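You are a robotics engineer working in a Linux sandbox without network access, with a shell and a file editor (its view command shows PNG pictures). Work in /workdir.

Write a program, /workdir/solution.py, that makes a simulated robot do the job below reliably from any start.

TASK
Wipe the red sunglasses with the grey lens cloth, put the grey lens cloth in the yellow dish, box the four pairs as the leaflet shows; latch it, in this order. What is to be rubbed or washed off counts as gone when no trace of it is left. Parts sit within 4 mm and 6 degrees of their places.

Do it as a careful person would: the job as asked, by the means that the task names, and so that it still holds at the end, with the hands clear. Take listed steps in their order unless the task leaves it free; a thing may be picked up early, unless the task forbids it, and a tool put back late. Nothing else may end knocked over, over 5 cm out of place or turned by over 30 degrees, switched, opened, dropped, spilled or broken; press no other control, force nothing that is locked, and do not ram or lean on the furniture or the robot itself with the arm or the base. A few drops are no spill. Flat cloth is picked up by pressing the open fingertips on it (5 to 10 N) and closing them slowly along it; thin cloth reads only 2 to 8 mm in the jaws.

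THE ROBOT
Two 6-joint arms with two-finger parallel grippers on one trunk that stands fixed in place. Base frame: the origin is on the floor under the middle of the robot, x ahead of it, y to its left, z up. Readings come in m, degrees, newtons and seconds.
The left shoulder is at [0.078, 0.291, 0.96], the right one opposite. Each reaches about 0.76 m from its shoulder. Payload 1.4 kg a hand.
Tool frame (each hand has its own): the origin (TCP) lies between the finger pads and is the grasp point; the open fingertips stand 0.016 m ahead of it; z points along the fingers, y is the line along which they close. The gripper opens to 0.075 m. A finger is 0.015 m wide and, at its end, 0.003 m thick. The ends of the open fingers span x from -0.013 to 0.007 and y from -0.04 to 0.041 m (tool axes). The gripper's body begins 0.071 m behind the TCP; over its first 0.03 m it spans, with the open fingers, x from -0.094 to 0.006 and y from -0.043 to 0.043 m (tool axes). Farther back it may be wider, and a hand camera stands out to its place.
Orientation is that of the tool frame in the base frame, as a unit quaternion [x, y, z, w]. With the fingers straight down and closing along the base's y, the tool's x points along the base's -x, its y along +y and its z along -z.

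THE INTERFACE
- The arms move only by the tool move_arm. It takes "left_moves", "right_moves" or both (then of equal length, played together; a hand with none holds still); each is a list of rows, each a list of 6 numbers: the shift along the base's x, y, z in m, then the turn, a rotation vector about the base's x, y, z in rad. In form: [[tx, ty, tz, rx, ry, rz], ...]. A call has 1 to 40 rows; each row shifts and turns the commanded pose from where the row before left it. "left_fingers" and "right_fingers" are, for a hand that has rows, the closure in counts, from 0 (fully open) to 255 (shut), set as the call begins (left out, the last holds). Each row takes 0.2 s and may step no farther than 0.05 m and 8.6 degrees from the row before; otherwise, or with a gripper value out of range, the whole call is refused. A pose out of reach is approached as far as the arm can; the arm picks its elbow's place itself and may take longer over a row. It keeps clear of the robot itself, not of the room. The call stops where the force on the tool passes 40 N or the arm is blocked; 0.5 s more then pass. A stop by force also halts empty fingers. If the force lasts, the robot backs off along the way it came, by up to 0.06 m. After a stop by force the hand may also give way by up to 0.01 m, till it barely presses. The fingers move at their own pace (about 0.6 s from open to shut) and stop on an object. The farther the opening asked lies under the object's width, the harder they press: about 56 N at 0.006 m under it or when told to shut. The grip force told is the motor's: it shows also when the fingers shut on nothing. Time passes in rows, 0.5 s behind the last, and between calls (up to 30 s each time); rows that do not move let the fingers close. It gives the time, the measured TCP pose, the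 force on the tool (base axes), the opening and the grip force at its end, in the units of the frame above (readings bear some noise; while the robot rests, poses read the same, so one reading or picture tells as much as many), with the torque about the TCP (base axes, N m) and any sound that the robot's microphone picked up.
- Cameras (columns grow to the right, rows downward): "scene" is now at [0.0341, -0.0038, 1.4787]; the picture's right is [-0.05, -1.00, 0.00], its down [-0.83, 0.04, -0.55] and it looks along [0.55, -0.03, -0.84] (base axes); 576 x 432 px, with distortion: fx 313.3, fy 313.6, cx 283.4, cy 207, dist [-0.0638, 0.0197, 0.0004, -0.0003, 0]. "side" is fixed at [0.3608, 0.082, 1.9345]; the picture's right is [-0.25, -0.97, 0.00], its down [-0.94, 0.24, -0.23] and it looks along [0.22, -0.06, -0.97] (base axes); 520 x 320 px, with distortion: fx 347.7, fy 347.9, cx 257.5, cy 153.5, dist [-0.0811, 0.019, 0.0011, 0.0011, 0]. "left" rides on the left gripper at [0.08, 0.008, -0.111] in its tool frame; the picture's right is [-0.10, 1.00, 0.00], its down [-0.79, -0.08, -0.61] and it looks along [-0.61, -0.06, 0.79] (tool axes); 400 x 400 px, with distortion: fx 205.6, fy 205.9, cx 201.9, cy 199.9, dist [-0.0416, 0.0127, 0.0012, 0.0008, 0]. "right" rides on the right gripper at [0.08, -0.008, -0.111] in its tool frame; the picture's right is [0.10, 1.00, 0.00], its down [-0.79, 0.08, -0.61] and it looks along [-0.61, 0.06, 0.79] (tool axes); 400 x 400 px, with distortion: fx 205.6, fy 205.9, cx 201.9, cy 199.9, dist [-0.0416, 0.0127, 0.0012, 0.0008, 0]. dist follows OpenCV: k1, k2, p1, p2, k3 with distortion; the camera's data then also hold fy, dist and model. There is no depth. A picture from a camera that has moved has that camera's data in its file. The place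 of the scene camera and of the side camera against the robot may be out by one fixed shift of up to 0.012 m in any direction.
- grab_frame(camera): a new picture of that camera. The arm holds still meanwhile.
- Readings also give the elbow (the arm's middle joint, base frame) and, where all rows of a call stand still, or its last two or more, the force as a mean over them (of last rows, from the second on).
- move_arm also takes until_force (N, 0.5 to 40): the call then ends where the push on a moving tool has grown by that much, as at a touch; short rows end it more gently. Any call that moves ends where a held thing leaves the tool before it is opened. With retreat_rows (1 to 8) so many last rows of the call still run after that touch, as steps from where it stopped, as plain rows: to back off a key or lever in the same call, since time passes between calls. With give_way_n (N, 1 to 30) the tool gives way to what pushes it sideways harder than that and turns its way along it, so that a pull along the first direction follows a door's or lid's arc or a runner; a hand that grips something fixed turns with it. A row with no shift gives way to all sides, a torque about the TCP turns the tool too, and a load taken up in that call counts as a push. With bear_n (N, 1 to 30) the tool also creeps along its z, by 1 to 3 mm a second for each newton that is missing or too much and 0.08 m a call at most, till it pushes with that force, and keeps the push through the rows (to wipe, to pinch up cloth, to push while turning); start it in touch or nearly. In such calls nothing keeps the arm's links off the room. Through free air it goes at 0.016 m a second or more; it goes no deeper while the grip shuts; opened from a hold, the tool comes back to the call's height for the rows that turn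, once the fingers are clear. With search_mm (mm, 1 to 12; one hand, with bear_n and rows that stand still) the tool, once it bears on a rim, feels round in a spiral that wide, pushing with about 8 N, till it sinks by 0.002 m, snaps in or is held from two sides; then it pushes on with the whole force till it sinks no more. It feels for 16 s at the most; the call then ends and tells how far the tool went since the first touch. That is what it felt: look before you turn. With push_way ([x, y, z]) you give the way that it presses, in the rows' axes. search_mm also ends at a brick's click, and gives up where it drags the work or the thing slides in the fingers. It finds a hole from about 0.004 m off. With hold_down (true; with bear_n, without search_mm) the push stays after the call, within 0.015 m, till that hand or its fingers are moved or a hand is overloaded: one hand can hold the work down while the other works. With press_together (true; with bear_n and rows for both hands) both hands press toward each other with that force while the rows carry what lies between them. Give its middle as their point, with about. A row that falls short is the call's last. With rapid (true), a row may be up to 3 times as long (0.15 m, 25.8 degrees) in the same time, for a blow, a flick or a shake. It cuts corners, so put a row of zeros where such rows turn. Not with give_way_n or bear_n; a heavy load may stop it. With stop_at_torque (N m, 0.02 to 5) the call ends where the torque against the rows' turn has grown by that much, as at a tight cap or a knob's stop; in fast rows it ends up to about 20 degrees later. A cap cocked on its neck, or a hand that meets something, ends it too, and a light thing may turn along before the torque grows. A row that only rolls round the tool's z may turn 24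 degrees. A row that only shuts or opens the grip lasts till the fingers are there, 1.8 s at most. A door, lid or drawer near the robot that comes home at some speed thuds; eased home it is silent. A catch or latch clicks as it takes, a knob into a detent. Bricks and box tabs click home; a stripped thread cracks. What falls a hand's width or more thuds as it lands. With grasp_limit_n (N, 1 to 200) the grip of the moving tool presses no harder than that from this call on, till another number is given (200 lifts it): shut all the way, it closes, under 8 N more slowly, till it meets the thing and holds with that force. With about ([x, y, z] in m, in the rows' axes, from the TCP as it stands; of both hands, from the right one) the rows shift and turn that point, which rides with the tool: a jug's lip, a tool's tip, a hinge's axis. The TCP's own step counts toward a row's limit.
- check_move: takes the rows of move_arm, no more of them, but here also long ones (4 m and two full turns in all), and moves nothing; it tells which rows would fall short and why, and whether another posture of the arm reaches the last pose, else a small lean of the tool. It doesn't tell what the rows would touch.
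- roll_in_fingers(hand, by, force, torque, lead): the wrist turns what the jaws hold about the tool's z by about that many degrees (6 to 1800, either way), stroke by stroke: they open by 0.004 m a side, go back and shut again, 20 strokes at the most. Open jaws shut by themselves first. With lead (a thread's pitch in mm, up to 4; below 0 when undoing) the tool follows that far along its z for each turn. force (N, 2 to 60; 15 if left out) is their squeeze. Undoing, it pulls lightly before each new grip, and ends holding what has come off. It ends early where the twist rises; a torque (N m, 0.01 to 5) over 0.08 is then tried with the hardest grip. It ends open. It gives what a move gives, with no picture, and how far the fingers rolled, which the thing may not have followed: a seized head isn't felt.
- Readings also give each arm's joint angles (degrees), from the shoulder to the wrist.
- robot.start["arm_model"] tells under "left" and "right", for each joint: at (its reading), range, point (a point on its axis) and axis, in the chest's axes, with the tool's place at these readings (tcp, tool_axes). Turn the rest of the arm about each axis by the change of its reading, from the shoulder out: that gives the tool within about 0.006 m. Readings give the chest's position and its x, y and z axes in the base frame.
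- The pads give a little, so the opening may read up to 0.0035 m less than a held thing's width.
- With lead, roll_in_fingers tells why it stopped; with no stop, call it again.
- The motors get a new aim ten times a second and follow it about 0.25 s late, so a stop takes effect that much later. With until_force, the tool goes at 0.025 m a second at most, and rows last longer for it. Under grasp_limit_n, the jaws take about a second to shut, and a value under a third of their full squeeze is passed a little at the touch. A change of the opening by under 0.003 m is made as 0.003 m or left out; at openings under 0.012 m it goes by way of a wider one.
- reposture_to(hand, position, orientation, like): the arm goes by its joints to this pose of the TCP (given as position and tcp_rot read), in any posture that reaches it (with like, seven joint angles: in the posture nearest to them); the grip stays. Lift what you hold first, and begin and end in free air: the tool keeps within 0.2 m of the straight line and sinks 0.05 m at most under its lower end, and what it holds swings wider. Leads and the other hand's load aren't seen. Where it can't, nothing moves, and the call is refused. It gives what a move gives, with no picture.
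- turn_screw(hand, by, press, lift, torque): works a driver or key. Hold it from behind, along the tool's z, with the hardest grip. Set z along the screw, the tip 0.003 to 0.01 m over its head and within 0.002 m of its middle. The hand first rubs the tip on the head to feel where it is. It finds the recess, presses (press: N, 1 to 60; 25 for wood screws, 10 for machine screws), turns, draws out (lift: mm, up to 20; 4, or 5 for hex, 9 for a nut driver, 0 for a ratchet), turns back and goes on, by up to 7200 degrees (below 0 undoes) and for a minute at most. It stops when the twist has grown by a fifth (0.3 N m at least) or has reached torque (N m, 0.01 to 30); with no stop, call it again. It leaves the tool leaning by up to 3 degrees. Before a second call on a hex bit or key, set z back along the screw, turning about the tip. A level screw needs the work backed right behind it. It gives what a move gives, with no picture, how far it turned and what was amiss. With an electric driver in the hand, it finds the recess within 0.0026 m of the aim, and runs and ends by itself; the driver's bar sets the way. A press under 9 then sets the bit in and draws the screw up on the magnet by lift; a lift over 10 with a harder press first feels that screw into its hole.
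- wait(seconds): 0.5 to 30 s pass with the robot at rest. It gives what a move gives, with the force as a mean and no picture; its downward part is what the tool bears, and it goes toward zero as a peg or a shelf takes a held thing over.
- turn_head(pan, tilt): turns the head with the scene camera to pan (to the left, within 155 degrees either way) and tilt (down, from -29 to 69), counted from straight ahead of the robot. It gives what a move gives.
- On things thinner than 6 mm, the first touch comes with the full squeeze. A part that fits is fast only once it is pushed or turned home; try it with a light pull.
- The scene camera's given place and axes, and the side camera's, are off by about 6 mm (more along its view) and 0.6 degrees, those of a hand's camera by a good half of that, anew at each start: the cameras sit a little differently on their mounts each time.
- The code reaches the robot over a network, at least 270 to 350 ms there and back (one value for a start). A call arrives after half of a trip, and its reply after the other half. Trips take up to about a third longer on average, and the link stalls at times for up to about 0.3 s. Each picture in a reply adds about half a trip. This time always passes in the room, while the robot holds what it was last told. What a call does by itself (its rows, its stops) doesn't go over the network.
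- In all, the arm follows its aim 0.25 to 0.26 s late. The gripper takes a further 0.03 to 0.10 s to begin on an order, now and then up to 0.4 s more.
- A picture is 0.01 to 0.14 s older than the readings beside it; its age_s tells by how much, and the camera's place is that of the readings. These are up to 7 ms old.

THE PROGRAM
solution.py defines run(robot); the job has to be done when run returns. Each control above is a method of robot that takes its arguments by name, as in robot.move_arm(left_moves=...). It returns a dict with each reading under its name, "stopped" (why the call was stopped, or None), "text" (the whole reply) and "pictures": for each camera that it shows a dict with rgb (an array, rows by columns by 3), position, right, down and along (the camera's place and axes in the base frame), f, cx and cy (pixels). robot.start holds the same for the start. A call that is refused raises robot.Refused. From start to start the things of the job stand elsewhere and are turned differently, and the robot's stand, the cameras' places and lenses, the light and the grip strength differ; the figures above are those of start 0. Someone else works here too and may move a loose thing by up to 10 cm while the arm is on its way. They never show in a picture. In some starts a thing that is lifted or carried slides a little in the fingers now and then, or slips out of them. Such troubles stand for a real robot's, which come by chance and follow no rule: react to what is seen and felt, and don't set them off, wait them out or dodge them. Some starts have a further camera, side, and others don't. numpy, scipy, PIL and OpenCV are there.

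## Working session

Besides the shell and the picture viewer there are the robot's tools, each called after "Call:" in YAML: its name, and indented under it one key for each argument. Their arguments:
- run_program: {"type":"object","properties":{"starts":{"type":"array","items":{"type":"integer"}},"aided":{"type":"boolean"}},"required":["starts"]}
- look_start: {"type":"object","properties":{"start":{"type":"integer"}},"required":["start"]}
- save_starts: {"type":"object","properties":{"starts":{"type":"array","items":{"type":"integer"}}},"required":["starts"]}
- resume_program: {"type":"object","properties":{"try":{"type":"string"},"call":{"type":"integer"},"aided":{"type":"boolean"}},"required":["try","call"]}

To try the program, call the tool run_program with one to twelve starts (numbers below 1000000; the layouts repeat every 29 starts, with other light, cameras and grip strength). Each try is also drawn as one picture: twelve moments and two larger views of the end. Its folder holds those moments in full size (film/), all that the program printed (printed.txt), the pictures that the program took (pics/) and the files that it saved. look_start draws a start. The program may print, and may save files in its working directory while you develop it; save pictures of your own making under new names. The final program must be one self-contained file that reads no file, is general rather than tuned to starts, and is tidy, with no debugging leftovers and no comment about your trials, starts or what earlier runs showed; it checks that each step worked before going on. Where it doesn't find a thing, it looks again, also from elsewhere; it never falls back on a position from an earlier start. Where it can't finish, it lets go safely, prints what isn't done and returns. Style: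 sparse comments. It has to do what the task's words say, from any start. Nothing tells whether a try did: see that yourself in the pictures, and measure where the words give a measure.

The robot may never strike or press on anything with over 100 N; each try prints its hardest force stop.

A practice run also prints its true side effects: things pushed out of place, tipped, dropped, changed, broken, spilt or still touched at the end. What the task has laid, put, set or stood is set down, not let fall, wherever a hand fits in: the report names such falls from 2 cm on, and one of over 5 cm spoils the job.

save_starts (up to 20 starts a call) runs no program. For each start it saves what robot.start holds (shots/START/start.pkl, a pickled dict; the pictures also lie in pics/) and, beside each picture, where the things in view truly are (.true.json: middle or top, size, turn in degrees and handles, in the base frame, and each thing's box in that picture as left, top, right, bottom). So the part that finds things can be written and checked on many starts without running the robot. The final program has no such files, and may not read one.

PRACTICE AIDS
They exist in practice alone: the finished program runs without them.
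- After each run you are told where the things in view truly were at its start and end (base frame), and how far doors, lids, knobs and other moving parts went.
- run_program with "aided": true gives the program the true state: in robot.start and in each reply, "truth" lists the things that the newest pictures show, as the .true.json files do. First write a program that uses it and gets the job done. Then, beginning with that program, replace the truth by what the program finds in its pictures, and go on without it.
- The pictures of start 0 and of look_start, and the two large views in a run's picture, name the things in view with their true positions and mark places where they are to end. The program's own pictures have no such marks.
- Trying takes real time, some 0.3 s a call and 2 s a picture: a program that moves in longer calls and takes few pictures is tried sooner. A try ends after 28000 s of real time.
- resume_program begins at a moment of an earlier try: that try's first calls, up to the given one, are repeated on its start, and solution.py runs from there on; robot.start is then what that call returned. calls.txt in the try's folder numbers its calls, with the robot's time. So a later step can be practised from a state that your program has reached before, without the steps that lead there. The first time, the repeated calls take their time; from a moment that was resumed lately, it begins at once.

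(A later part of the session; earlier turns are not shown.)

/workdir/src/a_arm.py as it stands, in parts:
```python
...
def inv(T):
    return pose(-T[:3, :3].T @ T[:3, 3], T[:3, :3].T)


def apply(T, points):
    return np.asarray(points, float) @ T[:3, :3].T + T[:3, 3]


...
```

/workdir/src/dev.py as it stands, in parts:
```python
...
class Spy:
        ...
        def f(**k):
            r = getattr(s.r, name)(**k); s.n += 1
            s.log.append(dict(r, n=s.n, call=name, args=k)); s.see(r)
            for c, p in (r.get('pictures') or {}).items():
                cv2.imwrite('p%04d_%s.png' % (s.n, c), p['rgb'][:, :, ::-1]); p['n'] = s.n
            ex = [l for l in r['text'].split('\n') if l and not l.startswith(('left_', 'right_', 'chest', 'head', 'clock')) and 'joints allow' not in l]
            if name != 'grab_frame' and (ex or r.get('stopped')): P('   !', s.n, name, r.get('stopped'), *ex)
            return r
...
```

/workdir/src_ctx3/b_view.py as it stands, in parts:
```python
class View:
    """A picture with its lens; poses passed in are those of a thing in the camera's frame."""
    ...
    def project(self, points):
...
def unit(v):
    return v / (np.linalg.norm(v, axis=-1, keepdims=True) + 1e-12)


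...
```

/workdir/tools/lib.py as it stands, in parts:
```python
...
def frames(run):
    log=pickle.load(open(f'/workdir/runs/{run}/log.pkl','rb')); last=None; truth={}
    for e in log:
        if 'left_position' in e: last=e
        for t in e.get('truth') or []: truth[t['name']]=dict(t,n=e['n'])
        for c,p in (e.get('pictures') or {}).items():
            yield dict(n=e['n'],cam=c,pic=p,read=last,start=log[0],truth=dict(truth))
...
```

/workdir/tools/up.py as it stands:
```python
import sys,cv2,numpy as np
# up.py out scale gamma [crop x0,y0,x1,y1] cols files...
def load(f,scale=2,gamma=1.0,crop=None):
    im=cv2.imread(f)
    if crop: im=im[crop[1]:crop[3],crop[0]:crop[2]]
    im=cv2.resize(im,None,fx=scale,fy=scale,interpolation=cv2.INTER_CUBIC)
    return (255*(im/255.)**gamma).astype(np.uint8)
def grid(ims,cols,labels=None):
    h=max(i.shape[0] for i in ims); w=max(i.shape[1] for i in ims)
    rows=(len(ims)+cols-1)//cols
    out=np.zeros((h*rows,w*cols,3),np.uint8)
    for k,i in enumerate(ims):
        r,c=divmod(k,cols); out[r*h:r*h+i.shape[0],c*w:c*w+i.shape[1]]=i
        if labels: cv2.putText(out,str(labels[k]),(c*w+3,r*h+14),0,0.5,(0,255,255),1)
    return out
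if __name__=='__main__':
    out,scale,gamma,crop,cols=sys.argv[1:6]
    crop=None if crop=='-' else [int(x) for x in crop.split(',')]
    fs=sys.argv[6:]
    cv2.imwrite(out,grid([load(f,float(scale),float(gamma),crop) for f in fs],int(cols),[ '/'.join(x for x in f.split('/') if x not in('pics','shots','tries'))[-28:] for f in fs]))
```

View /tmp/a.png

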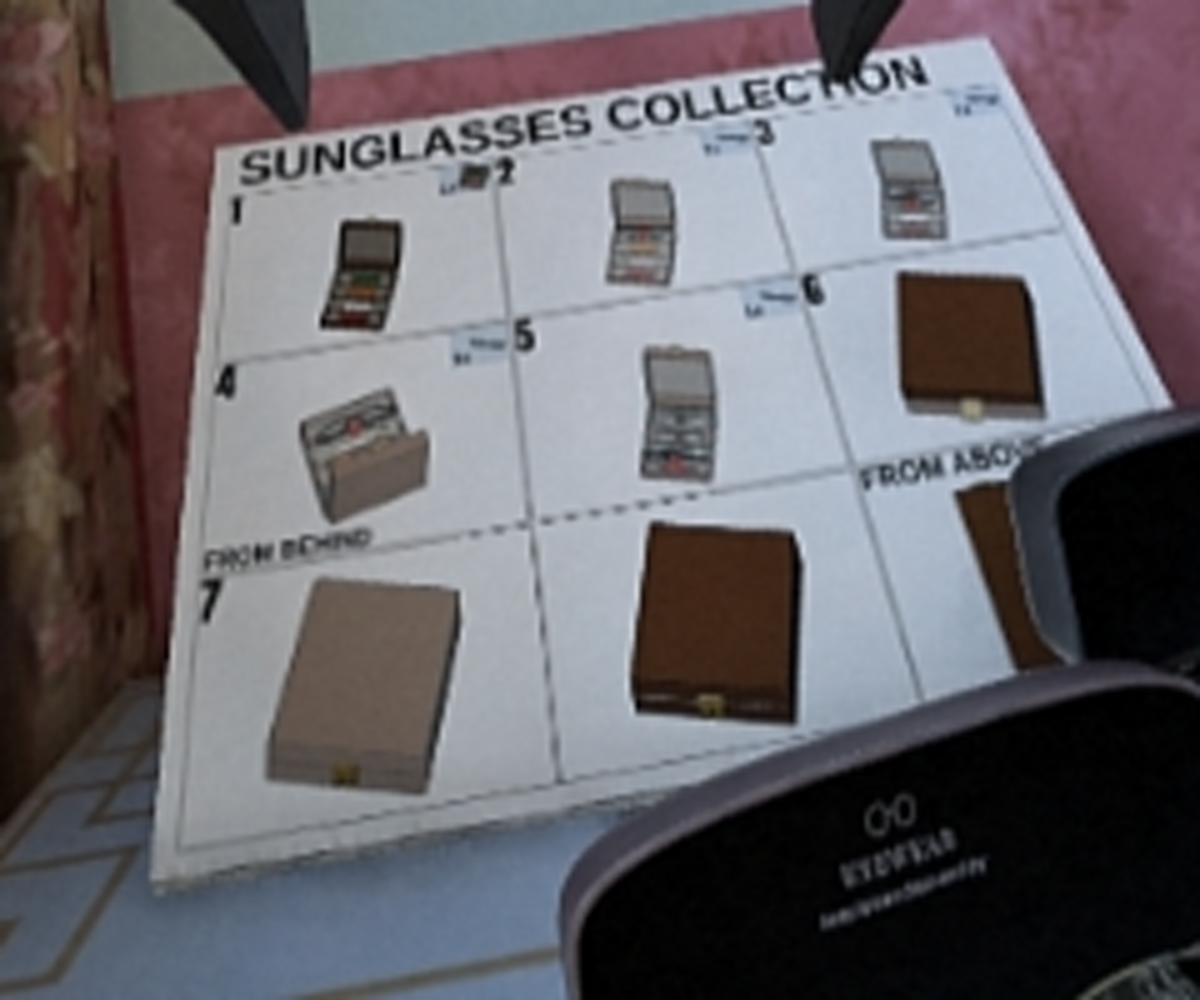

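```bash
cd /workdir && cat > tools/leaf2.py <<'E'
from lib import *
F=[f for s in(12,17,19) for f in frames(f'038_start{s}') if f['cam']=='left' and f['n']>0]
print(F[-1]['truth']['sunglasses box leaflet'])
top=np.array([1.045,.25,1.012]); dn=unit(np.array([-.16,0,-.26]))
def uvmap(v,U,V): return v.project(apply(inv(v.pose),top+V[...,None]*dn+U[...,None]*np.array([0,-1,0]))).astype(np.float32)
if __name__=='__main__':
    U,V=np.meshgrid(np.arange(-.23,.23,.0007),np.arange(-.02,.25,.0007)); ims=[]
    for k in(0,9,18+36,27+72):
        v=View(F[k]['pic']); m=uvmap(v,U,V); ims.append(cv2.remap(F[k]['pic']['rgb'][:,:,::-1],m[...,0],m[...,1],cv2.INTER_CUBIC))
    cv2.imwrite('/tmp/a.png',grid(ims,2))
E
python3 tools/leaf2.py
```

```text
{'name': 'sunglasses box leaflet', 'centre': [1.039, 0.25, 0.883], 'size': [0.42, 0.193, 0.265], 'yaw': -90.0, 'tilt': 0, 'foot_top_z': [0.75, 1.015], 'n': 79}
```

View /tmp/a.png

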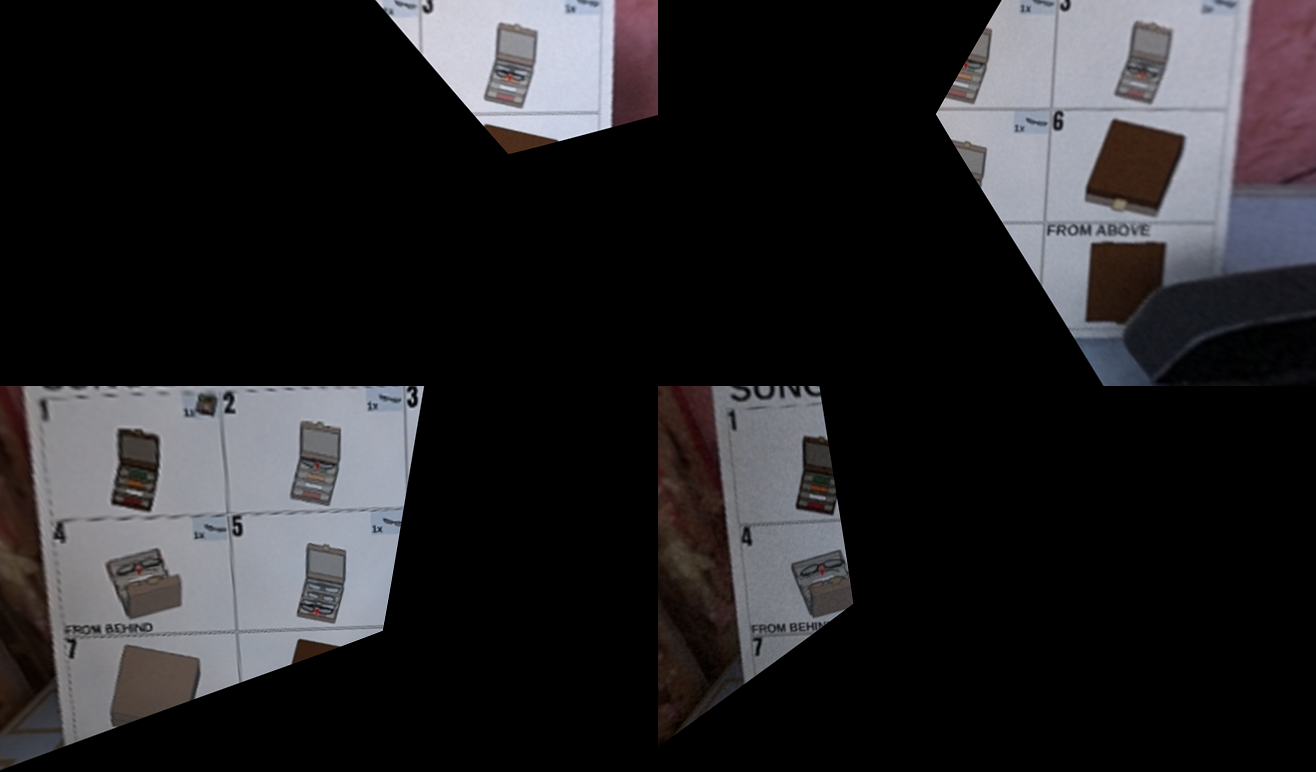

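```bash
cd /workdir && wc -l src/*.py && cat src/a_arm.py src/b_view.py
```

```text
  255 src/a_arm.py
  138 src/b_view.py
   89 src/c_models.py
  118 src/d_scene.py
   77 src/dev.py
  190 src/e_pair.py
  584 src/f_job.py
 1451 total
from contextlib import suppress
from functools import partial

import cv2
import numpy as np
from scipy import ndimage
from scipy.optimize import least_squares
from scipy.spatial.transform import Rotation

UP = np.array([0.0, 0.0, 1.0])
JOINTS = [0, 1, 3, 4, 5, 6]
OPEN, EMPTY = 0.075, 0.0006
READY = np.radians([20, 40, 80, 40, 90, 0])
WRIST = np.array([-0.0445, 0.0, -0.168])
STIFFNESS = np.array([80.0, 80.0, 80.0, 10.0, 10.0, 10.0])


class Failed(Exception):
    pass


def rot(v):
    return cv2.Rodrigues(np.asarray(v, float))[0]


def rotvec(R):
    return Rotation.from_matrix(R[:3, :3]).as_rotvec()


def pose(p=(0, 0, 0), R=None):
    T = np.eye(4)
    T[:3, 3] = p
    if R is not None:
        T[:3, :3] = R[:3, :3]
    return T


def shift(x=0.0, y=0.0, z=0.0):
    return pose((x, y, z))


def turn(axis, degrees):
    return pose(R=rot(np.eye(3)["xyz".index(axis)] * np.radians(degrees)))


def inv(T):
    return pose(-T[:3, :3].T @ T[:3, 3], T[:3, :3].T)


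def apply(T, points):
    return np.asarray(points, float) @ T[:3, :3].T + T[:3, 3]


def hand(p, yaw=0.0, pitch=0.0, spin=0.0):
    """Fingers down, leaned by pitch toward the heading yaw, then spun about their own axis."""
    return pose(p) @ turn("z", yaw) @ turn("y", -pitch) @ turn("z", spin) @ turn("y", 180)


def blend(A, B, s):
    return pose(A[:3, 3] + s * (B[:3, 3] - A[:3, 3]), rot(s * rotvec(B[:3, :3] @ A[:3, :3].T)) @ A[:3, :3])


def gap(A, B):
    """Shift and rotation vector that lead from pose A to pose B."""
    return np.r_[B[:3, 3] - A[:3, 3], rotvec(B[:3, :3] @ A[:3, :3].T)]


def norm(v):
    return float(np.linalg.norm(v))


def displaced(T, error):
    return pose(T[:3, 3] + error[:3], rot(error[3:6]) @ T[:3, :3])


class Arm:
    """One arm, commanded through its joints so that their friction can be led."""

    def __init__(self, robot, side):
        self.robot, self.side, self.sign = robot, side, 1 if side == "left" else -1
        self.other, self.mount, self.held, self.adrift = None, None, None, False
        model = robot.start["arm_model"][side]
        chest = pose(robot.start["chest position"], np.array(robot.start["chest axes"]).T)
        self.points = apply(chest, model["point"])[JOINTS]
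        axes = (np.array(model["axis"]) @ chest[:3, :3].T)[JOINTS]
        self.axes = axes / np.linalg.norm(axes, axis=1)[:, None]
        self.zero = np.radians(model["at"])[JOINTS]
        self.limits = np.radians(model["range"])[JOINTS]
        self.limits[2, 0] = np.radians(18)
        self.tool = chest @ pose(model["tcp"], Rotation.from_matrix(np.array(model["tool_axes"]).T).as_matrix())
        self.band = np.radians([[-0.35, -1.5, -1.5, -1.4, -1.0, -0.8], [0.4, 1.1, 0.8, 1.4, 1.0, 0.8]])
        self.way = np.zeros(6)
        self.read(robot.start)
        self.command, self.q_command = self.reading, self.ik(self.reading, self.q)[0]
        self.flaw = np.zeros(self.flaws(self.q).shape[1])

    def chain(self, q):
        T, points, axes = np.eye(4), [], []
        for p, a, angle in zip(self.points, self.axes, q - self.zero):
            points.append(apply(T, p))
            axes.append(T[:3, :3] @ a)
            R = rot(a * angle)
            T = T @ pose(p - R @ p, R)
        return T @ self.tool, np.array(points), np.array(axes)

    def fk(self, q):
        return self.chain(q)[0]

    def jacobian(self, q):
        T, points, axes = self.chain(q)
        return T, np.r_[np.cross(axes, T[:3, 3] - points).T, axes.T]

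    def ik(self, goal, q, margin=0.0):
        weight = np.array([1, 1, 1, 0.1, 0.1, 0.1])
        for _ in range(50):
            T, J = self.jacobian(q)
            e, J = gap(T, goal) * weight, J * weight[:, None]
            if norm(e) < 2e-5:
                break
            step = np.linalg.solve(J.T @ J + 1e-5 * np.eye(6), J.T @ e)
            q = np.clip(q + step * min(1, 0.3 / np.abs(step).max()), self.limits[:, 0] + margin, self.limits[:, 1] - margin)
        return q, norm(e)

    def flaws(self, q):
        """How each unknown error of the arm, of unit spread, moves the true tool off the read one."""
        T, J = self.jacobian(q)
        columns = [J * [0.015, 0.015, 0.02, 0.035, 0.035, 0.035], J * 0.006 * np.sin(2 * q), J * 0.006 * np.cos(2 * q)]
        for frame, length, angle in ((pose(self.points[0]), 0.006, 0.02), (T, 0.002, 0.008)):
            axes = frame[:3, :3]
            columns += [length * np.r_[axes, np.zeros((3, 3))], angle * np.r_[np.cross(axes.T, T[:3, 3] - frame[:3, 3]).T, axes]]
        return np.concatenate(columns, axis=1)

    @property
    def tcp(self):
        return displaced(self.reading, self.flaws(self.q) @ self.flaw)

    def solve(self, goal, q):
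        """Joint readings at which the true tool is at the goal."""
        for _ in range(2):
            q, miss = self.ik(displaced(goal, -self.flaws(q) @ self.flaw), q, 0.05)
        return q, miss

    def reaches(self, goal, elbow=45):
        q, miss = self.solve(goal, READY)
        return miss < 0.001 and q[2] > np.radians(elbow) and (np.abs(q[[3, 5]]) < np.radians([78, 112])).all()

    def bulge(self, q):
        """Rim of the wrist motor's housing, in the tool frame."""
        T, points, _ = self.chain(q)
        out = unit(apply(inv(T), points[4]) - WRIST)
        angle = np.linspace(0, 2 * np.pi, 20)[:, None]
        return WRIST + 0.093 * out + 0.032 * (np.cos(angle) * UP + np.sin(angle) * np.cross(out, UP))

    def read(self, reply):
        side = self.side
        self.reading = pose(reply[side + "_position"], Rotation.from_quat(reply[side + "_tcp_rot"]).as_matrix())
        self.force = np.array(reply[side + "_contact_force"])
        self.width = reply[side + "_grip_width"]
        q = np.radians(reply[side + "_joint angles"])[JOINTS]
        T, J = self.jacobian(q)
        weight = np.array([8, 8, 8, 0.6, 0.6, 0.6])
        J = J * weight[:, None]
        self.q = q + np.linalg.solve(J.T @ J + np.eye(6), J.T @ (gap(T, self.reading) * weight))

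    def send(self, commands, hold=0, width=None, **options):
        rows = []
        for q in commands:
            goal = self.fk(q)
            step = gap(self.command, goal)
            n = int(max(norm(step[:3]) / 0.048, norm(step[3:]) / 0.145)) + 1
            rows += [(step / n).tolist()] * n
            self.command, self.q_command = goal, q
        rows += [[0.0] * 6] * hold
        if width is not None:
            options[self.side + "_fingers"] = int(round(255 * (1 - width / OPEN)))
        for i in range(0, len(rows), 40):
            reply = self.robot.move_arm(**{self.side + "_moves": rows[i:i + 40]}, **options)
            self.read(reply)
            self.other.read(reply)
            if reply["stopped"] or "out of reach" in reply["text"]:
                self.command, self.q_command, self.way = self.reading, self.q, np.zeros(6)
                self.adrift = self.other.adrift = True
                raise Failed(reply["stopped"] or "the %s arm fell short" % self.side)
            if any(arm.held and arm.width < EMPTY for arm in (self, self.other)):
                raise Failed("a hand has lost what it held")

    def resync(self):
        """Finds the command again after a stop, from where the joints rest when led both ways."""
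        middle, lags = self.q, []
        for q in (middle + 0.04, middle - 0.04, middle + 0.04):
            self.follow(np.linspace(self.q, q, 4)[1:], learn=False)
            lags.append(self.q - q)
        P('resync', self.side, np.degrees(lags).round(2))  #D
        self.q_command = self.q_command + np.mean(lags[1:], axis=0)
        self.command, self.adrift = self.fk(self.q_command), False

    def drag(self, q):
        """Friction of each joint as a share of its band; the shoulder's grows with the reach."""
        _, points, axes = self.chain(q)
        lever = abs(np.cross(axes[1], points[2:].mean(0) - points[1])[2])
        return np.array([1, 0.19 + 3.1 * lever, 1, 1, 1, 1])

    def follow(self, path, hold=3, learn=True, **options):
        commands, last = [], self.q
        lead, run = self.q_command - self.q, np.zeros(6)
        for q in path:
            moving = np.abs(q - last) > np.radians(0.08)
            way = np.where(moving, np.sign(q - last), self.way)
            turned = way != self.way
            run = np.where(turned, 0, run) + np.abs(q - last) * moving
            edge = np.where(way > 0, self.band[1], self.band[0]) * self.drag(q)
            lead = np.where(turned | (run > np.radians(2)), 0.95 * edge, lead)
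            self.way, last = way, np.where(moving, q, last)
            commands.append(np.clip(last + lead, self.limits[:, 0] + 0.02, self.limits[:, 1] - 0.02))
        self.send(commands, hold, **options)
        if learn:
            for j in np.flatnonzero(run > np.radians(1)):
                k = int(self.way[j] > 0)
                lag = self.way[j] * np.clip(self.way[j] * (self.q_command[j] - self.q[j]), 0.002, 0.05)
                self.band[k, j] += 0.35 * (lag / self.drag(self.q)[j] - self.band[k, j])

    def plan(self, goals, speed):
        path, start, q = [], self.tcp, self.q
        for goal in goals:
            step = gap(start, goal)
            n = int(max(norm(step[:3]), 0.22 * norm(step[3:])) / (0.2 * speed)) + 1
            for s in np.arange(1, n + 1) / n:
                q, miss = self.solve(blend(start, goal, s), q)
                path.append(q)
            start = goal
            if miss > 0.003:
                raise Failed("the %s hand can't reach %s" % (self.side, goal[:3, 3].round(2)))
        return path

    def go(self, *goals, within=None, speed=0.15, **options):
        self.follow(self.plan(goals, speed), **options)
        for _ in range(5 if within else 0):
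            e = gap(self.tcp, goals[-1])
            if norm(e[:3]) < within and norm(e[3:]) < 12 * within:
                break
            self.follow(self.plan(goals[-1:], speed), hold=2)

    def grip(self, width, hold=3, **options):
        self.send([], hold, width, **options)

    def load(self, force):
        """Joint lead that makes the tool push with this force."""
        return self.jacobian(self.q)[1][:3].T @ np.asarray(force, float) / STIFFNESS

    def push(self, force, rows=4, hold=2, **options):
        lead = self.load(force)
        way = np.clip(lead / 0.01, -1, 1)
        goal = self.q + lead + np.abs(way) * np.where(way > 0, self.band[1], self.band[0]) * self.drag(self.q)
        self.way = np.zeros(6)
        self.send(np.linspace(self.q_command, goal, rows + 1)[1:], hold, **options)


class View:
    """A picture with its lens; poses passed in are those of a thing in the camera's frame."""

    def __init__(self, picture):
        axes = np.array([picture["right"], picture["down"], picture["along"]]).T
        self.pose = pose(picture["position"], Rotation.from_matrix(axes).as_matrix())
        self.focal = np.array([picture["f"], picture.get("fy", picture["f"])])
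        self.centre = np.array([picture["cx"], picture["cy"]])
        self.dist = np.array(picture.get("dist", np.zeros(5)), float)
        self.rgb = cv2.GaussianBlur(np.asarray(picture["rgb"], np.float32), (0, 0), 0.6)
        self.free = np.ones(self.rgb.shape[:2], np.float32)

    def project(self, points):
        depth = np.maximum(points[..., 2], 0.01)
        x, y = np.clip(points[..., 0] / depth, -2, 2), np.clip(points[..., 1] / depth, -2, 2)
        k1, k2, p1, p2, k3 = self.dist
        r = x * x + y * y
        s = 1 + r * (k1 + r * (k2 + r * k3))
        bent = np.stack([x * s + 2 * p1 * x * y + p2 * (r + 2 * x * x), y * s + p1 * (r + 2 * y * y) + 2 * p2 * x * y], -1)
        return bent * self.focal + self.centre

    def rays(self, pixels):
        flat = ((np.asarray(pixels, float) - self.centre) / self.focal).reshape(-1, 1, 2)
        flat = cv2.undistortPoints(flat, np.eye(3), self.dist)[:, 0]
        return np.c_[flat, np.ones(len(flat))]

    def on_plane(self, pixels, height):
        rays = self.rays(pixels) @ self.pose[:3, :3].T
        return self.pose[:3, 3] + rays * (height - self.pose[2, 3]) / rays[:, 2:]


def sample(image, pixels):
    flat = np.asarray(pixels, np.float32).reshape(-1, pixels.shape[-2], 2)
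    values = cv2.remap(image, flat[..., 0], flat[..., 1], cv2.INTER_LINEAR)
    return values.reshape(pixels.shape[:-1] + image.shape[2:])


def unit(v):
    return v / (np.linalg.norm(v, axis=-1, keepdims=True) + 1e-12)


def nudge(v):
    return pose(v[:3], rot(v[3:6]))


def flat(v):
    return shift(*v[:3]) @ pose(R=rot(UP * v[3]))


def strip(a, b, inward, tone, count):
    """Rows of point, direction, inward direction and colour weights along a straight edge."""
    a, b = np.array(a, float), np.array(b, float)
    s = (np.arange(count)[:, None] + 0.8) / (count + 0.6)
    return np.c_[a + s * (b - a), np.tile(np.r_[unit(b - a), inward, tone], (count, 1))]


def moved(T, edges):
    return np.c_[apply(T, edges[:, :3]), edges[:, 3:6] @ T[:3, :3].T, edges[:, 6:9] @ T[:3, :3].T, edges[:, 9:]]


def in_sight(points, eye, blocks):
    way = eye - points
    t = (blocks.reshape(1, -1, 2, 3) - (points + 0.0005 * unit(way))[:, None, None]) / (way[:, None, None] + 1e-12)
    enter, leave = t.min(2).max(-1), t.max(2).min(-1)
    return ~((enter < leave) & (leave > 0) & (enter < 1)).any(1)


def find_edges(view, edges, reach, masked=True):
    """Searches across each edge for the step up into its colour."""
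    at = view.project(edges[:, :3])
    along = unit(view.project(edges[:, :3] + 0.001 * edges[:, 3:6]) - at)
    normal = np.c_[-along[:, 1], along[:, 0]]
    normal *= np.sign(((view.project(edges[:, :3] + 0.001 * edges[:, 6:9]) - at) * normal).sum(1))[:, None]
    offsets = np.arange(-reach - 1.5, reach + 1.6, 0.5)
    pixels = at[:, None] + offsets[:, None] * normal[:, None]
    level = (sample(view.rgb, pixels) * edges[:, None, 9:12]).sum(-1)
    free = sample(view.free if masked else np.ones_like(view.free), pixels) > 0.99
    step, offsets = (level[:, 4:] - level[:, :-4]) * (free[:, 4:] & free[:, :-4]), offsets[2:-2]
    peaks = step[:, 1:-1] * ((step[:, 1:-1] >= step[:, :-2]) & (step[:, 1:-1] >= step[:, 2:]))
    k = 1 + (peaks * (1 - 0.4 * (offsets[1:-1] / reach) ** 2)).argmax(1)
    a, b, c = (step[np.arange(len(k)), k + i] for i in (-1, 0, 1))
    offset = offsets[k] + 0.25 * (a - c) / np.minimum(a - 2 * b + c, -1e-6)
    shown = free[:, free.shape[1] // 2] & (edges[:, 2] > 0.02)
    found = shown & (b > 5) & (b >= np.maximum(a, c)) & (np.minimum(a, c) > 0)
    return shown, found, at + offset[:, None] * normal, normal


class Fit:
    """Robust fit of the numbers that place a model's edges, under a Gaussian prior."""

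    def __init__(self, view, model, mean, cov, reaches, start=None, visible=None, masked=True):
        x, info = np.array(mean if start is None else start, float), np.linalg.inv(cov)
        for reach in reaches:
            edges = model(x)
            shown, found, target, normal = find_edges(view, edges, reach, masked)
            if visible:
                shown &= visible(x)
            found &= shown

            def misfit(x):
                return ((view.project(model(x)[found, :3]) - target[found]) * normal[found]).sum(1)

            r = misfit(x)
            J = np.array([(misfit(x + 1e-5 * e) - r) / 1e-5 for e in np.eye(len(x))]).T
            step = np.zeros(len(x))
            for scale in np.geomspace(reach / 2, reach / 4, 6):
                weighted = J.T / (1 + ((r + J @ step) / scale) ** 2) ** 2
                step = -np.linalg.solve(weighted @ J + info, weighted @ r + info @ (x - mean))
            x = x + step
        self.x, self.cov, self.shown = x, np.linalg.inv(weighted @ J + info), shown
        self.good = found.copy()
        self.good[found] = np.abs(r + J @ step) < 1
        self.count, self.share = self.good.sum(), self.good.sum() / max(shown.sum(), 1)


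def likeliest(view, model, mean, cov, shown):
    """A start for a fit: draws from the prior, bred toward the most contrast along the edges."""
    edges = model(mean)
    shown = shown & (sample(view.free, view.project(edges[:, :3])) > 0.5) & (edges[:, 2] > 0.02)
    if not shown.any():
        return mean
    edges, root = edges[shown], np.linalg.cholesky(cov)
    at = view.project(edges[:, :3])
    inward = unit(view.project(edges[:, :3] + 0.001 * edges[:, 6:9]) - at)
    J = np.array([(view.project(model(mean + 0.01 * e)[shown, :3]) - at) / 0.01 for e in root.T])
    random = np.random.default_rng(0)
    draws = np.r_[np.zeros((1, len(mean))), random.normal(size=(3000, len(mean)))]
    for blur in (4, 3, 2, 1.5):
        image = cv2.GaussianBlur(view.rgb, (0, 0), blur)
        pixels = at + np.tensordot(draws, J, 1)
        step = ((sample(image, pixels + blur * inward) - sample(image, pixels - blur * inward)) * edges[:, 9:]).sum(-1)
        score = (np.clip(step / 20, -0.3, 1) * sample(view.free, pixels)).sum(1) - 0.1 * (draws ** 2).sum(1)
        best = draws[np.argsort(-score)[:40]]
        a, b, c = best[random.integers(40, size=(3, 800))]
        draws = np.r_[best, a + 0.5 * (b - c)]
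    return mean + root @ best[0]
```

```bash
cd /workdir && cat src/c_models.py src/d_scene.py
```

```text
TONES = {"red": (1, -1, 0), "white": (1, 0.3, -0.3), "orange": (0.8, 0.2, -1), "green": (-1, 1.3, -0.3),
         "brown": (0.9, 0, -1), "pale": (0, 0, 1), "dark": (-0.25, -0.35, -0.4)}
HUES = {"red": (1.0, -0.05), "orange": (0.53, -0.85), "green": (-0.75, -0.66)}
SLOTS = {"red": -0.069, "white": -0.023, "orange": 0.023, "green": 0.069}
BOX_X, BOX_Y, BOX_TOP, BOX_FLOOR, BOX_INSIDE = 0.0965, 0.088, 0.0308, 0.0056, 0.0822
LID_PIVOT, CLASP_PIVOT, SHUT_TOP = shift(0.098, 0, 0.032), shift(-0.0974, 0, 0.0402), 0.059
BOARD_X, BOARD_Y, BOARD_THICK = 0.1034, 0.45, 0.005
FINGER_BACK = np.array([[7.1, 2.2, 12.4], [7.9, 6.6, -15.3], [8.6, 13.9, -35.1], [8.2, 20.4, -49.6], [8.8, 21.4, -53.9]]) / 1000
FINGER_FIN = np.array([[-2.7, 0, 15.7], [-15.9, 0, 1.9], [-26.5, 0, -14.9], [-41.1, 0, -37.7]]) / 1000
SHAPES = {
    "red": dict(rim=(41.3, 22.8, 30.7, 20.9, 3.3, -0.8, 2.9, 0.2), wrap=(-8.4, 0.6, 4.2, 0.5), gauge=(1.6, 0.4),
                bridge=(-8.5, 31.6, 34.2, 2.2), temple=(6.6, 76.8, 30.6, 98.0, -1.3, -2.6, 133.2, -5.4, -26.3)),
    "white": dict(rim=(41.4, 22.2, 30.2, 21.2, 3.4, -0.6, 3.2, 0.7), wrap=(-8.9, 2.8, 2.8, 0.5), gauge=(1.5, 0.6),
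                  bridge=(-8.4, 32.0, 33.8, 2.4), temple=(6.6, 76.8, 30.6, 98.0, -1.3, -2.6, 133.2, -5.4, -26.3)),
    "orange": dict(rim=(35.4, 22.2, 25.6, 20.6, 2.4, -1.4, 3.5, 0.2), wrap=(-6.4, 2.8, 1.2, 0.4), gauge=(1.7, 0.4),
                   bridge=(-6.3, 32.3, 32.3, 2.0), temple=(4.6, 65.4, 30.9, 98.6, -1.1, -2.7, 129.8, -5.2, -25.5)),
    "green": dict(rim=(41.2, 22.1, 30.6, 20.2, 3.4, -2.3, 4.5, 1.0), wrap=(-8.7, 1.2, 3.8, 0.6), gauge=(1.5, 0.5),
                  bridge=(-8.0, 31.5, 40.4, 1.9), temple=(6.6, 76.8, 30.6, 98.0, -1.3, -2.6, 133.2, -5.4, -26.3)),
}


def finger_edges(width):
    edges = []
    for s in (-1, 1):
        back, fin = ((line + [0, width / 2, 0]) * [1, s, 1] for line in (FINGER_BACK, FINGER_FIN))
        edges += [strip(a, b, [0, -s, 0], TONES["dark"], n) for a, b, n in zip(back, back[1:], (10, 8, 8, 4))]
        edges += [strip(a, b, [0, s, 0], TONES["dark"], n) for a, b, n in zip(fin, fin[1:], (4, 10, 8))]
        edges.append(strip(back[0] - [0, s * 0.0014, 0], back[0] - [0, s * 0.0008, 0], -UP, TONES["dark"], 3))
    return np.concatenate(edges)


def box_edges():
    X, Y, top, floor = BOX_X, BOX_Y, BOX_TOP, BOX_FLOOR
    brown, edges = TONES["brown"], []
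    for s in (-1, 1):
        inside, outside = s * BOX_INSIDE, s * Y
        for colour, x in SLOTS.items():
            tone = TONES["pale" if colour == "white" else colour]
            edges += [strip([x + s * 0.016, -0.04, floor], [x + s * 0.016, 0.04, floor], [-s, 0, 0], tone, 10),
                      strip([x - 0.016, s * 0.04, floor], [x + 0.016, s * 0.04, floor], [0, -s, 0], tone, 5),
                      strip([x - 0.014, outside, top], [x + 0.014, outside, top], [0, -s, 0], tone, 5),
                      strip([x - 0.014, inside, 0.0096], [x + 0.014, inside, 0.0096], UP, tone, 3)]
            for end in (x - 0.014, x + 0.014):
                inward = [np.sign(x - end), 0, 0]
                edges += [strip([end, outside, top], [end, inside, top], inward, tone, 2),
                          strip([end, inside, 0.03], [end, inside, 0.014], inward, tone, 3)]
        edges += [strip([s * 0.093, -0.08, top], [s * 0.093, 0.08, top], [s, 0, 0], brown, 12),
                  strip([-0.088, outside, 0.0005], [0.088, outside, 0.0005], UP, brown, 12)]
    edges.append(strip([-X, -0.08, 0.0007], [-X, 0.08, 0.0007], UP, brown, 16))
    return np.concatenate(edges)


def board_edges(eye):
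    X, Y, pale = BOARD_X, BOARD_Y, TONES["pale"]
    low = -BOARD_THICK if eye[0] < -X else 0
    edges = [strip([-X, -Y, low], [-X, Y, low], [1, 0, 0], pale, 70)]
    for s in (-1, 1):
        edges += [strip([X, s * 0.1, 0], [X, s * Y, 0], [-1, 0, 0], pale, 25),
                  strip([-X, s * Y, 0], [X, s * Y, 0], [0, -s, 0], pale, 12)]
    return np.concatenate(edges)


def shut_edges(eye):
    """The outline of the shut box as seen from the eye."""
    half, middle, axes = np.array([BOX_X, BOX_Y, SHUT_TOP / 2]), UP * SHUT_TOP / 2, np.eye(3)
    facing = {(i, s): s * (eye - middle)[i] > half[i] for i in range(3) for s in (-1, 1)}
    edges = []
    for (i, s), seen in facing.items():
        for (j, t), also in facing.items():
            if i != j and seen and not also:
                centre, span = middle + half * (s * axes[i] + t * axes[j]), 0.9 * half * axes[3 - i - j]
                edges.append(strip(centre - span, centre + span, -t * axes[j], TONES["brown"], int(200 * norm(span))))
    return np.concatenate(edges)


def clasp_edges(angle):
    dark = TONES["dark"]
    edges = [strip([-0.001, y, -0.002], [-0.001, y, -0.028], [0, -np.sign(y), 0], dark, 8) for y in (-0.0128, 0.0128)]
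    edges.append(strip([-0.002, -0.012, -0.03], [-0.002, 0.012, -0.03], UP, dark, 8))
    return moved(CLASP_PIVOT @ turn("y", np.degrees(angle)), np.concatenate(edges))


BOX_EDGES = box_edges()
BOX_WALLS = np.array([[x - 0.002, -BOX_Y, 0, x + 0.002, BOX_Y, 0.0305] for x in (-0.0945, 0.0945)]
                     + [[-BOX_X, y - 0.002, 0, BOX_X, y + 0.002, 0.0305] for y in (-0.086, 0.086)]
                     + [[x - 0.001, -BOX_Y, 0, x + 0.001, BOX_Y, 0.029] for x in (-0.046, 0, 0.046)]
                     + [[0.1, -BOX_Y, 0.02, 0.13, BOX_Y, 0.2]])


class Scene:
    """Kalman filter over the box, the board under it and the errors of both arms."""

    def __init__(self, arms):
        self.arms, n = arms, len(arms[0].flaw)
        self.part = {arm.side: slice(7 + i * n, 7 + (i + 1) * n) for i, arm in enumerate(arms)}
        self.x, self.cov = np.zeros(7 + 2 * n), np.eye(7 + 2 * n)
        self.shut = False

    def assume(self, indices, values, spreads):
        self.x[indices] = values
        self.cov[indices, :] = self.cov[:, indices] = 0
        self.cov[indices, indices] = np.square(spreads)

    @property
    def box(self):
        return flat(self.x[:4])

    @property
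    def board(self):
        return flat(self.x[[4, 5, 2, 6]])

    def update(self, arm, view):
        """Takes in a picture of a hand's camera; the box is sought farther off if it isn't where it was."""
        for doubt in (0.0003, 0.004, 0.012):
            self.match(arm, view, doubt)
            if not view.box_missed:
                break

    def match(self, arm, view, doubt):
        prior, A = self.cov.copy(), np.zeros((13, len(self.x)))
        prior[[0, 1, 3], [0, 1, 3]] += np.square([doubt, doubt, 6 * doubt])
        A[:6, self.part[arm.side]] = arm.flaws(arm.q)
        A[6:, :7] = np.eye(7)
        mean = A @ self.x
        cov = A @ prior @ A.T + np.diag([0.0004] * 3 + [0.002] * 3 + [1e-5] * 7) ** 2
        board = board_edges(apply(inv(self.board), view.pose[:3, 3]))
        box = shut_edges(apply(inv(self.box), view.pose[:3, 3])) if self.shut else BOX_EDGES
        blocks = np.array([[-0.095, -0.086, 0.002, 0.095, 0.086, 0.057]]) if self.shut else BOX_WALLS

        def camera(x):
            return displaced(arm.reading, x) @ arm.mount

        def world(x):
            return np.r_[moved(flat(x[6:10]), box), moved(flat(x[[10, 11, 8, 12]]), board)]

        def model(x):
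            return moved(inv(camera(x)), world(x))

        def visible(x):
            T = inv(flat(x[6:10]))
            return in_sight(apply(T, world(x)[:, :3]), apply(T, camera(x)[:3, 3]), blocks)

        start = likeliest(view, model, mean, cov, visible(mean))
        fit = Fit(view, model, mean, cov, (8, 5, 3, 2), start, visible)
        gain = prior @ A.T @ np.linalg.inv(cov)
        good, shown = fit.good[:len(box)].sum(), fit.shown[:len(box)].sum()
        view.box_seen, view.box_missed = good >= 15 and good > 0.42 * shown, shown >= 30 and good <= 0.42 * shown
        if fit.count >= 15 and fit.share > 0.45 and not view.box_missed:
            self.x = self.x + gain @ (fit.x - mean)
            self.cov = prior - gain @ (cov - fit.cov) @ gain.T
            view.pose = camera(fit.x)
            for each in self.arms:
                each.flaw = self.x[self.part[each.side]]
        else:
            view.pose = camera(mean)
        fit.edges, fit.surprise, fit.box = model(fit.x), fit.x - mean, (good, shown)  #D
        view.fit, view.doubt = fit, doubt  #D

    def register(self, view):
        """Corrects the place of a fixed camera by the box and the board that it shows."""
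        board = board_edges(apply(inv(self.board), view.pose[:3, 3]))
        edges = np.r_[moved(self.box, BOX_EDGES), moved(self.board, board)]
        shown = in_sight(apply(inv(self.box), edges[:, :3]), apply(inv(self.box), view.pose[:3, 3]), BOX_WALLS)
        mean, cov, given = np.zeros(6), np.diag([0.01, 0.01, 0.012, 0.01, 0.01, 0.01]) ** 2, view.pose

        def model(x):
            return moved(inv(given @ nudge(x)), edges[shown])

        fit = Fit(view, model, mean, cov, (4, 3, 2), likeliest(view, model, mean, cov, True))
        view.pose = given @ nudge(fit.x)
        fit.edges = model(fit.x); view.fit = fit  #D


def mask(view, points):
    """Shuts out the part of the picture that these points, in the base frame, span."""
    points = apply(inv(view.pose), points)
    if (points[:, 2] > 0.02).all():
        cv2.fillConvexPoly(view.free, cv2.convexHull(np.round(view.project(points)).astype(np.int32)), 0)


def corners(block):
    return np.array([[x, y, z] for x in block[0::3] for y in block[1::3] for z in block[2::3]])


def mask_gripper(view, mount, width):
    T = inv(mount)
    body = np.array([[x, y, z] for x in (-0.09, 0.01) for y in (-0.062, 0.062) for z in (-0.056, -0.09)])
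    parts = [body] + [(np.r_[FINGER_BACK, FINGER_FIN] + [0, width / 2, 0]) * [1, s, 1] for s in (-1, 1)]
    for points in parts:
        hull = cv2.convexHull(np.round(view.project(apply(T, points))).astype(np.int32))
        cv2.fillConvexPoly(view.free, hull, 0)
    view.free[int(view.project(apply(T, [0, 0, -0.085]))[1]):] = 0
    view.free = cv2.erode(view.free, np.ones((5, 5), np.uint8))


def fit_mount(view, arm):
    """The camera's true place on the gripper, from the outline of the open fingers."""
    given, edges = inv(arm.reading) @ view.pose, finger_edges(arm.width)
    mean, cov = np.zeros(6), np.diag([0.0025, 0.0025, 0.004, 0.004, 0.004, 0.004]) ** 2

    def model(x):
        return moved(inv(given @ nudge(x)), edges)

    fit = Fit(view, model, mean, cov, (4, 3, 2), likeliest(view, model, mean, cov, True))
    return given @ nudge(fit.x), fit.count
```

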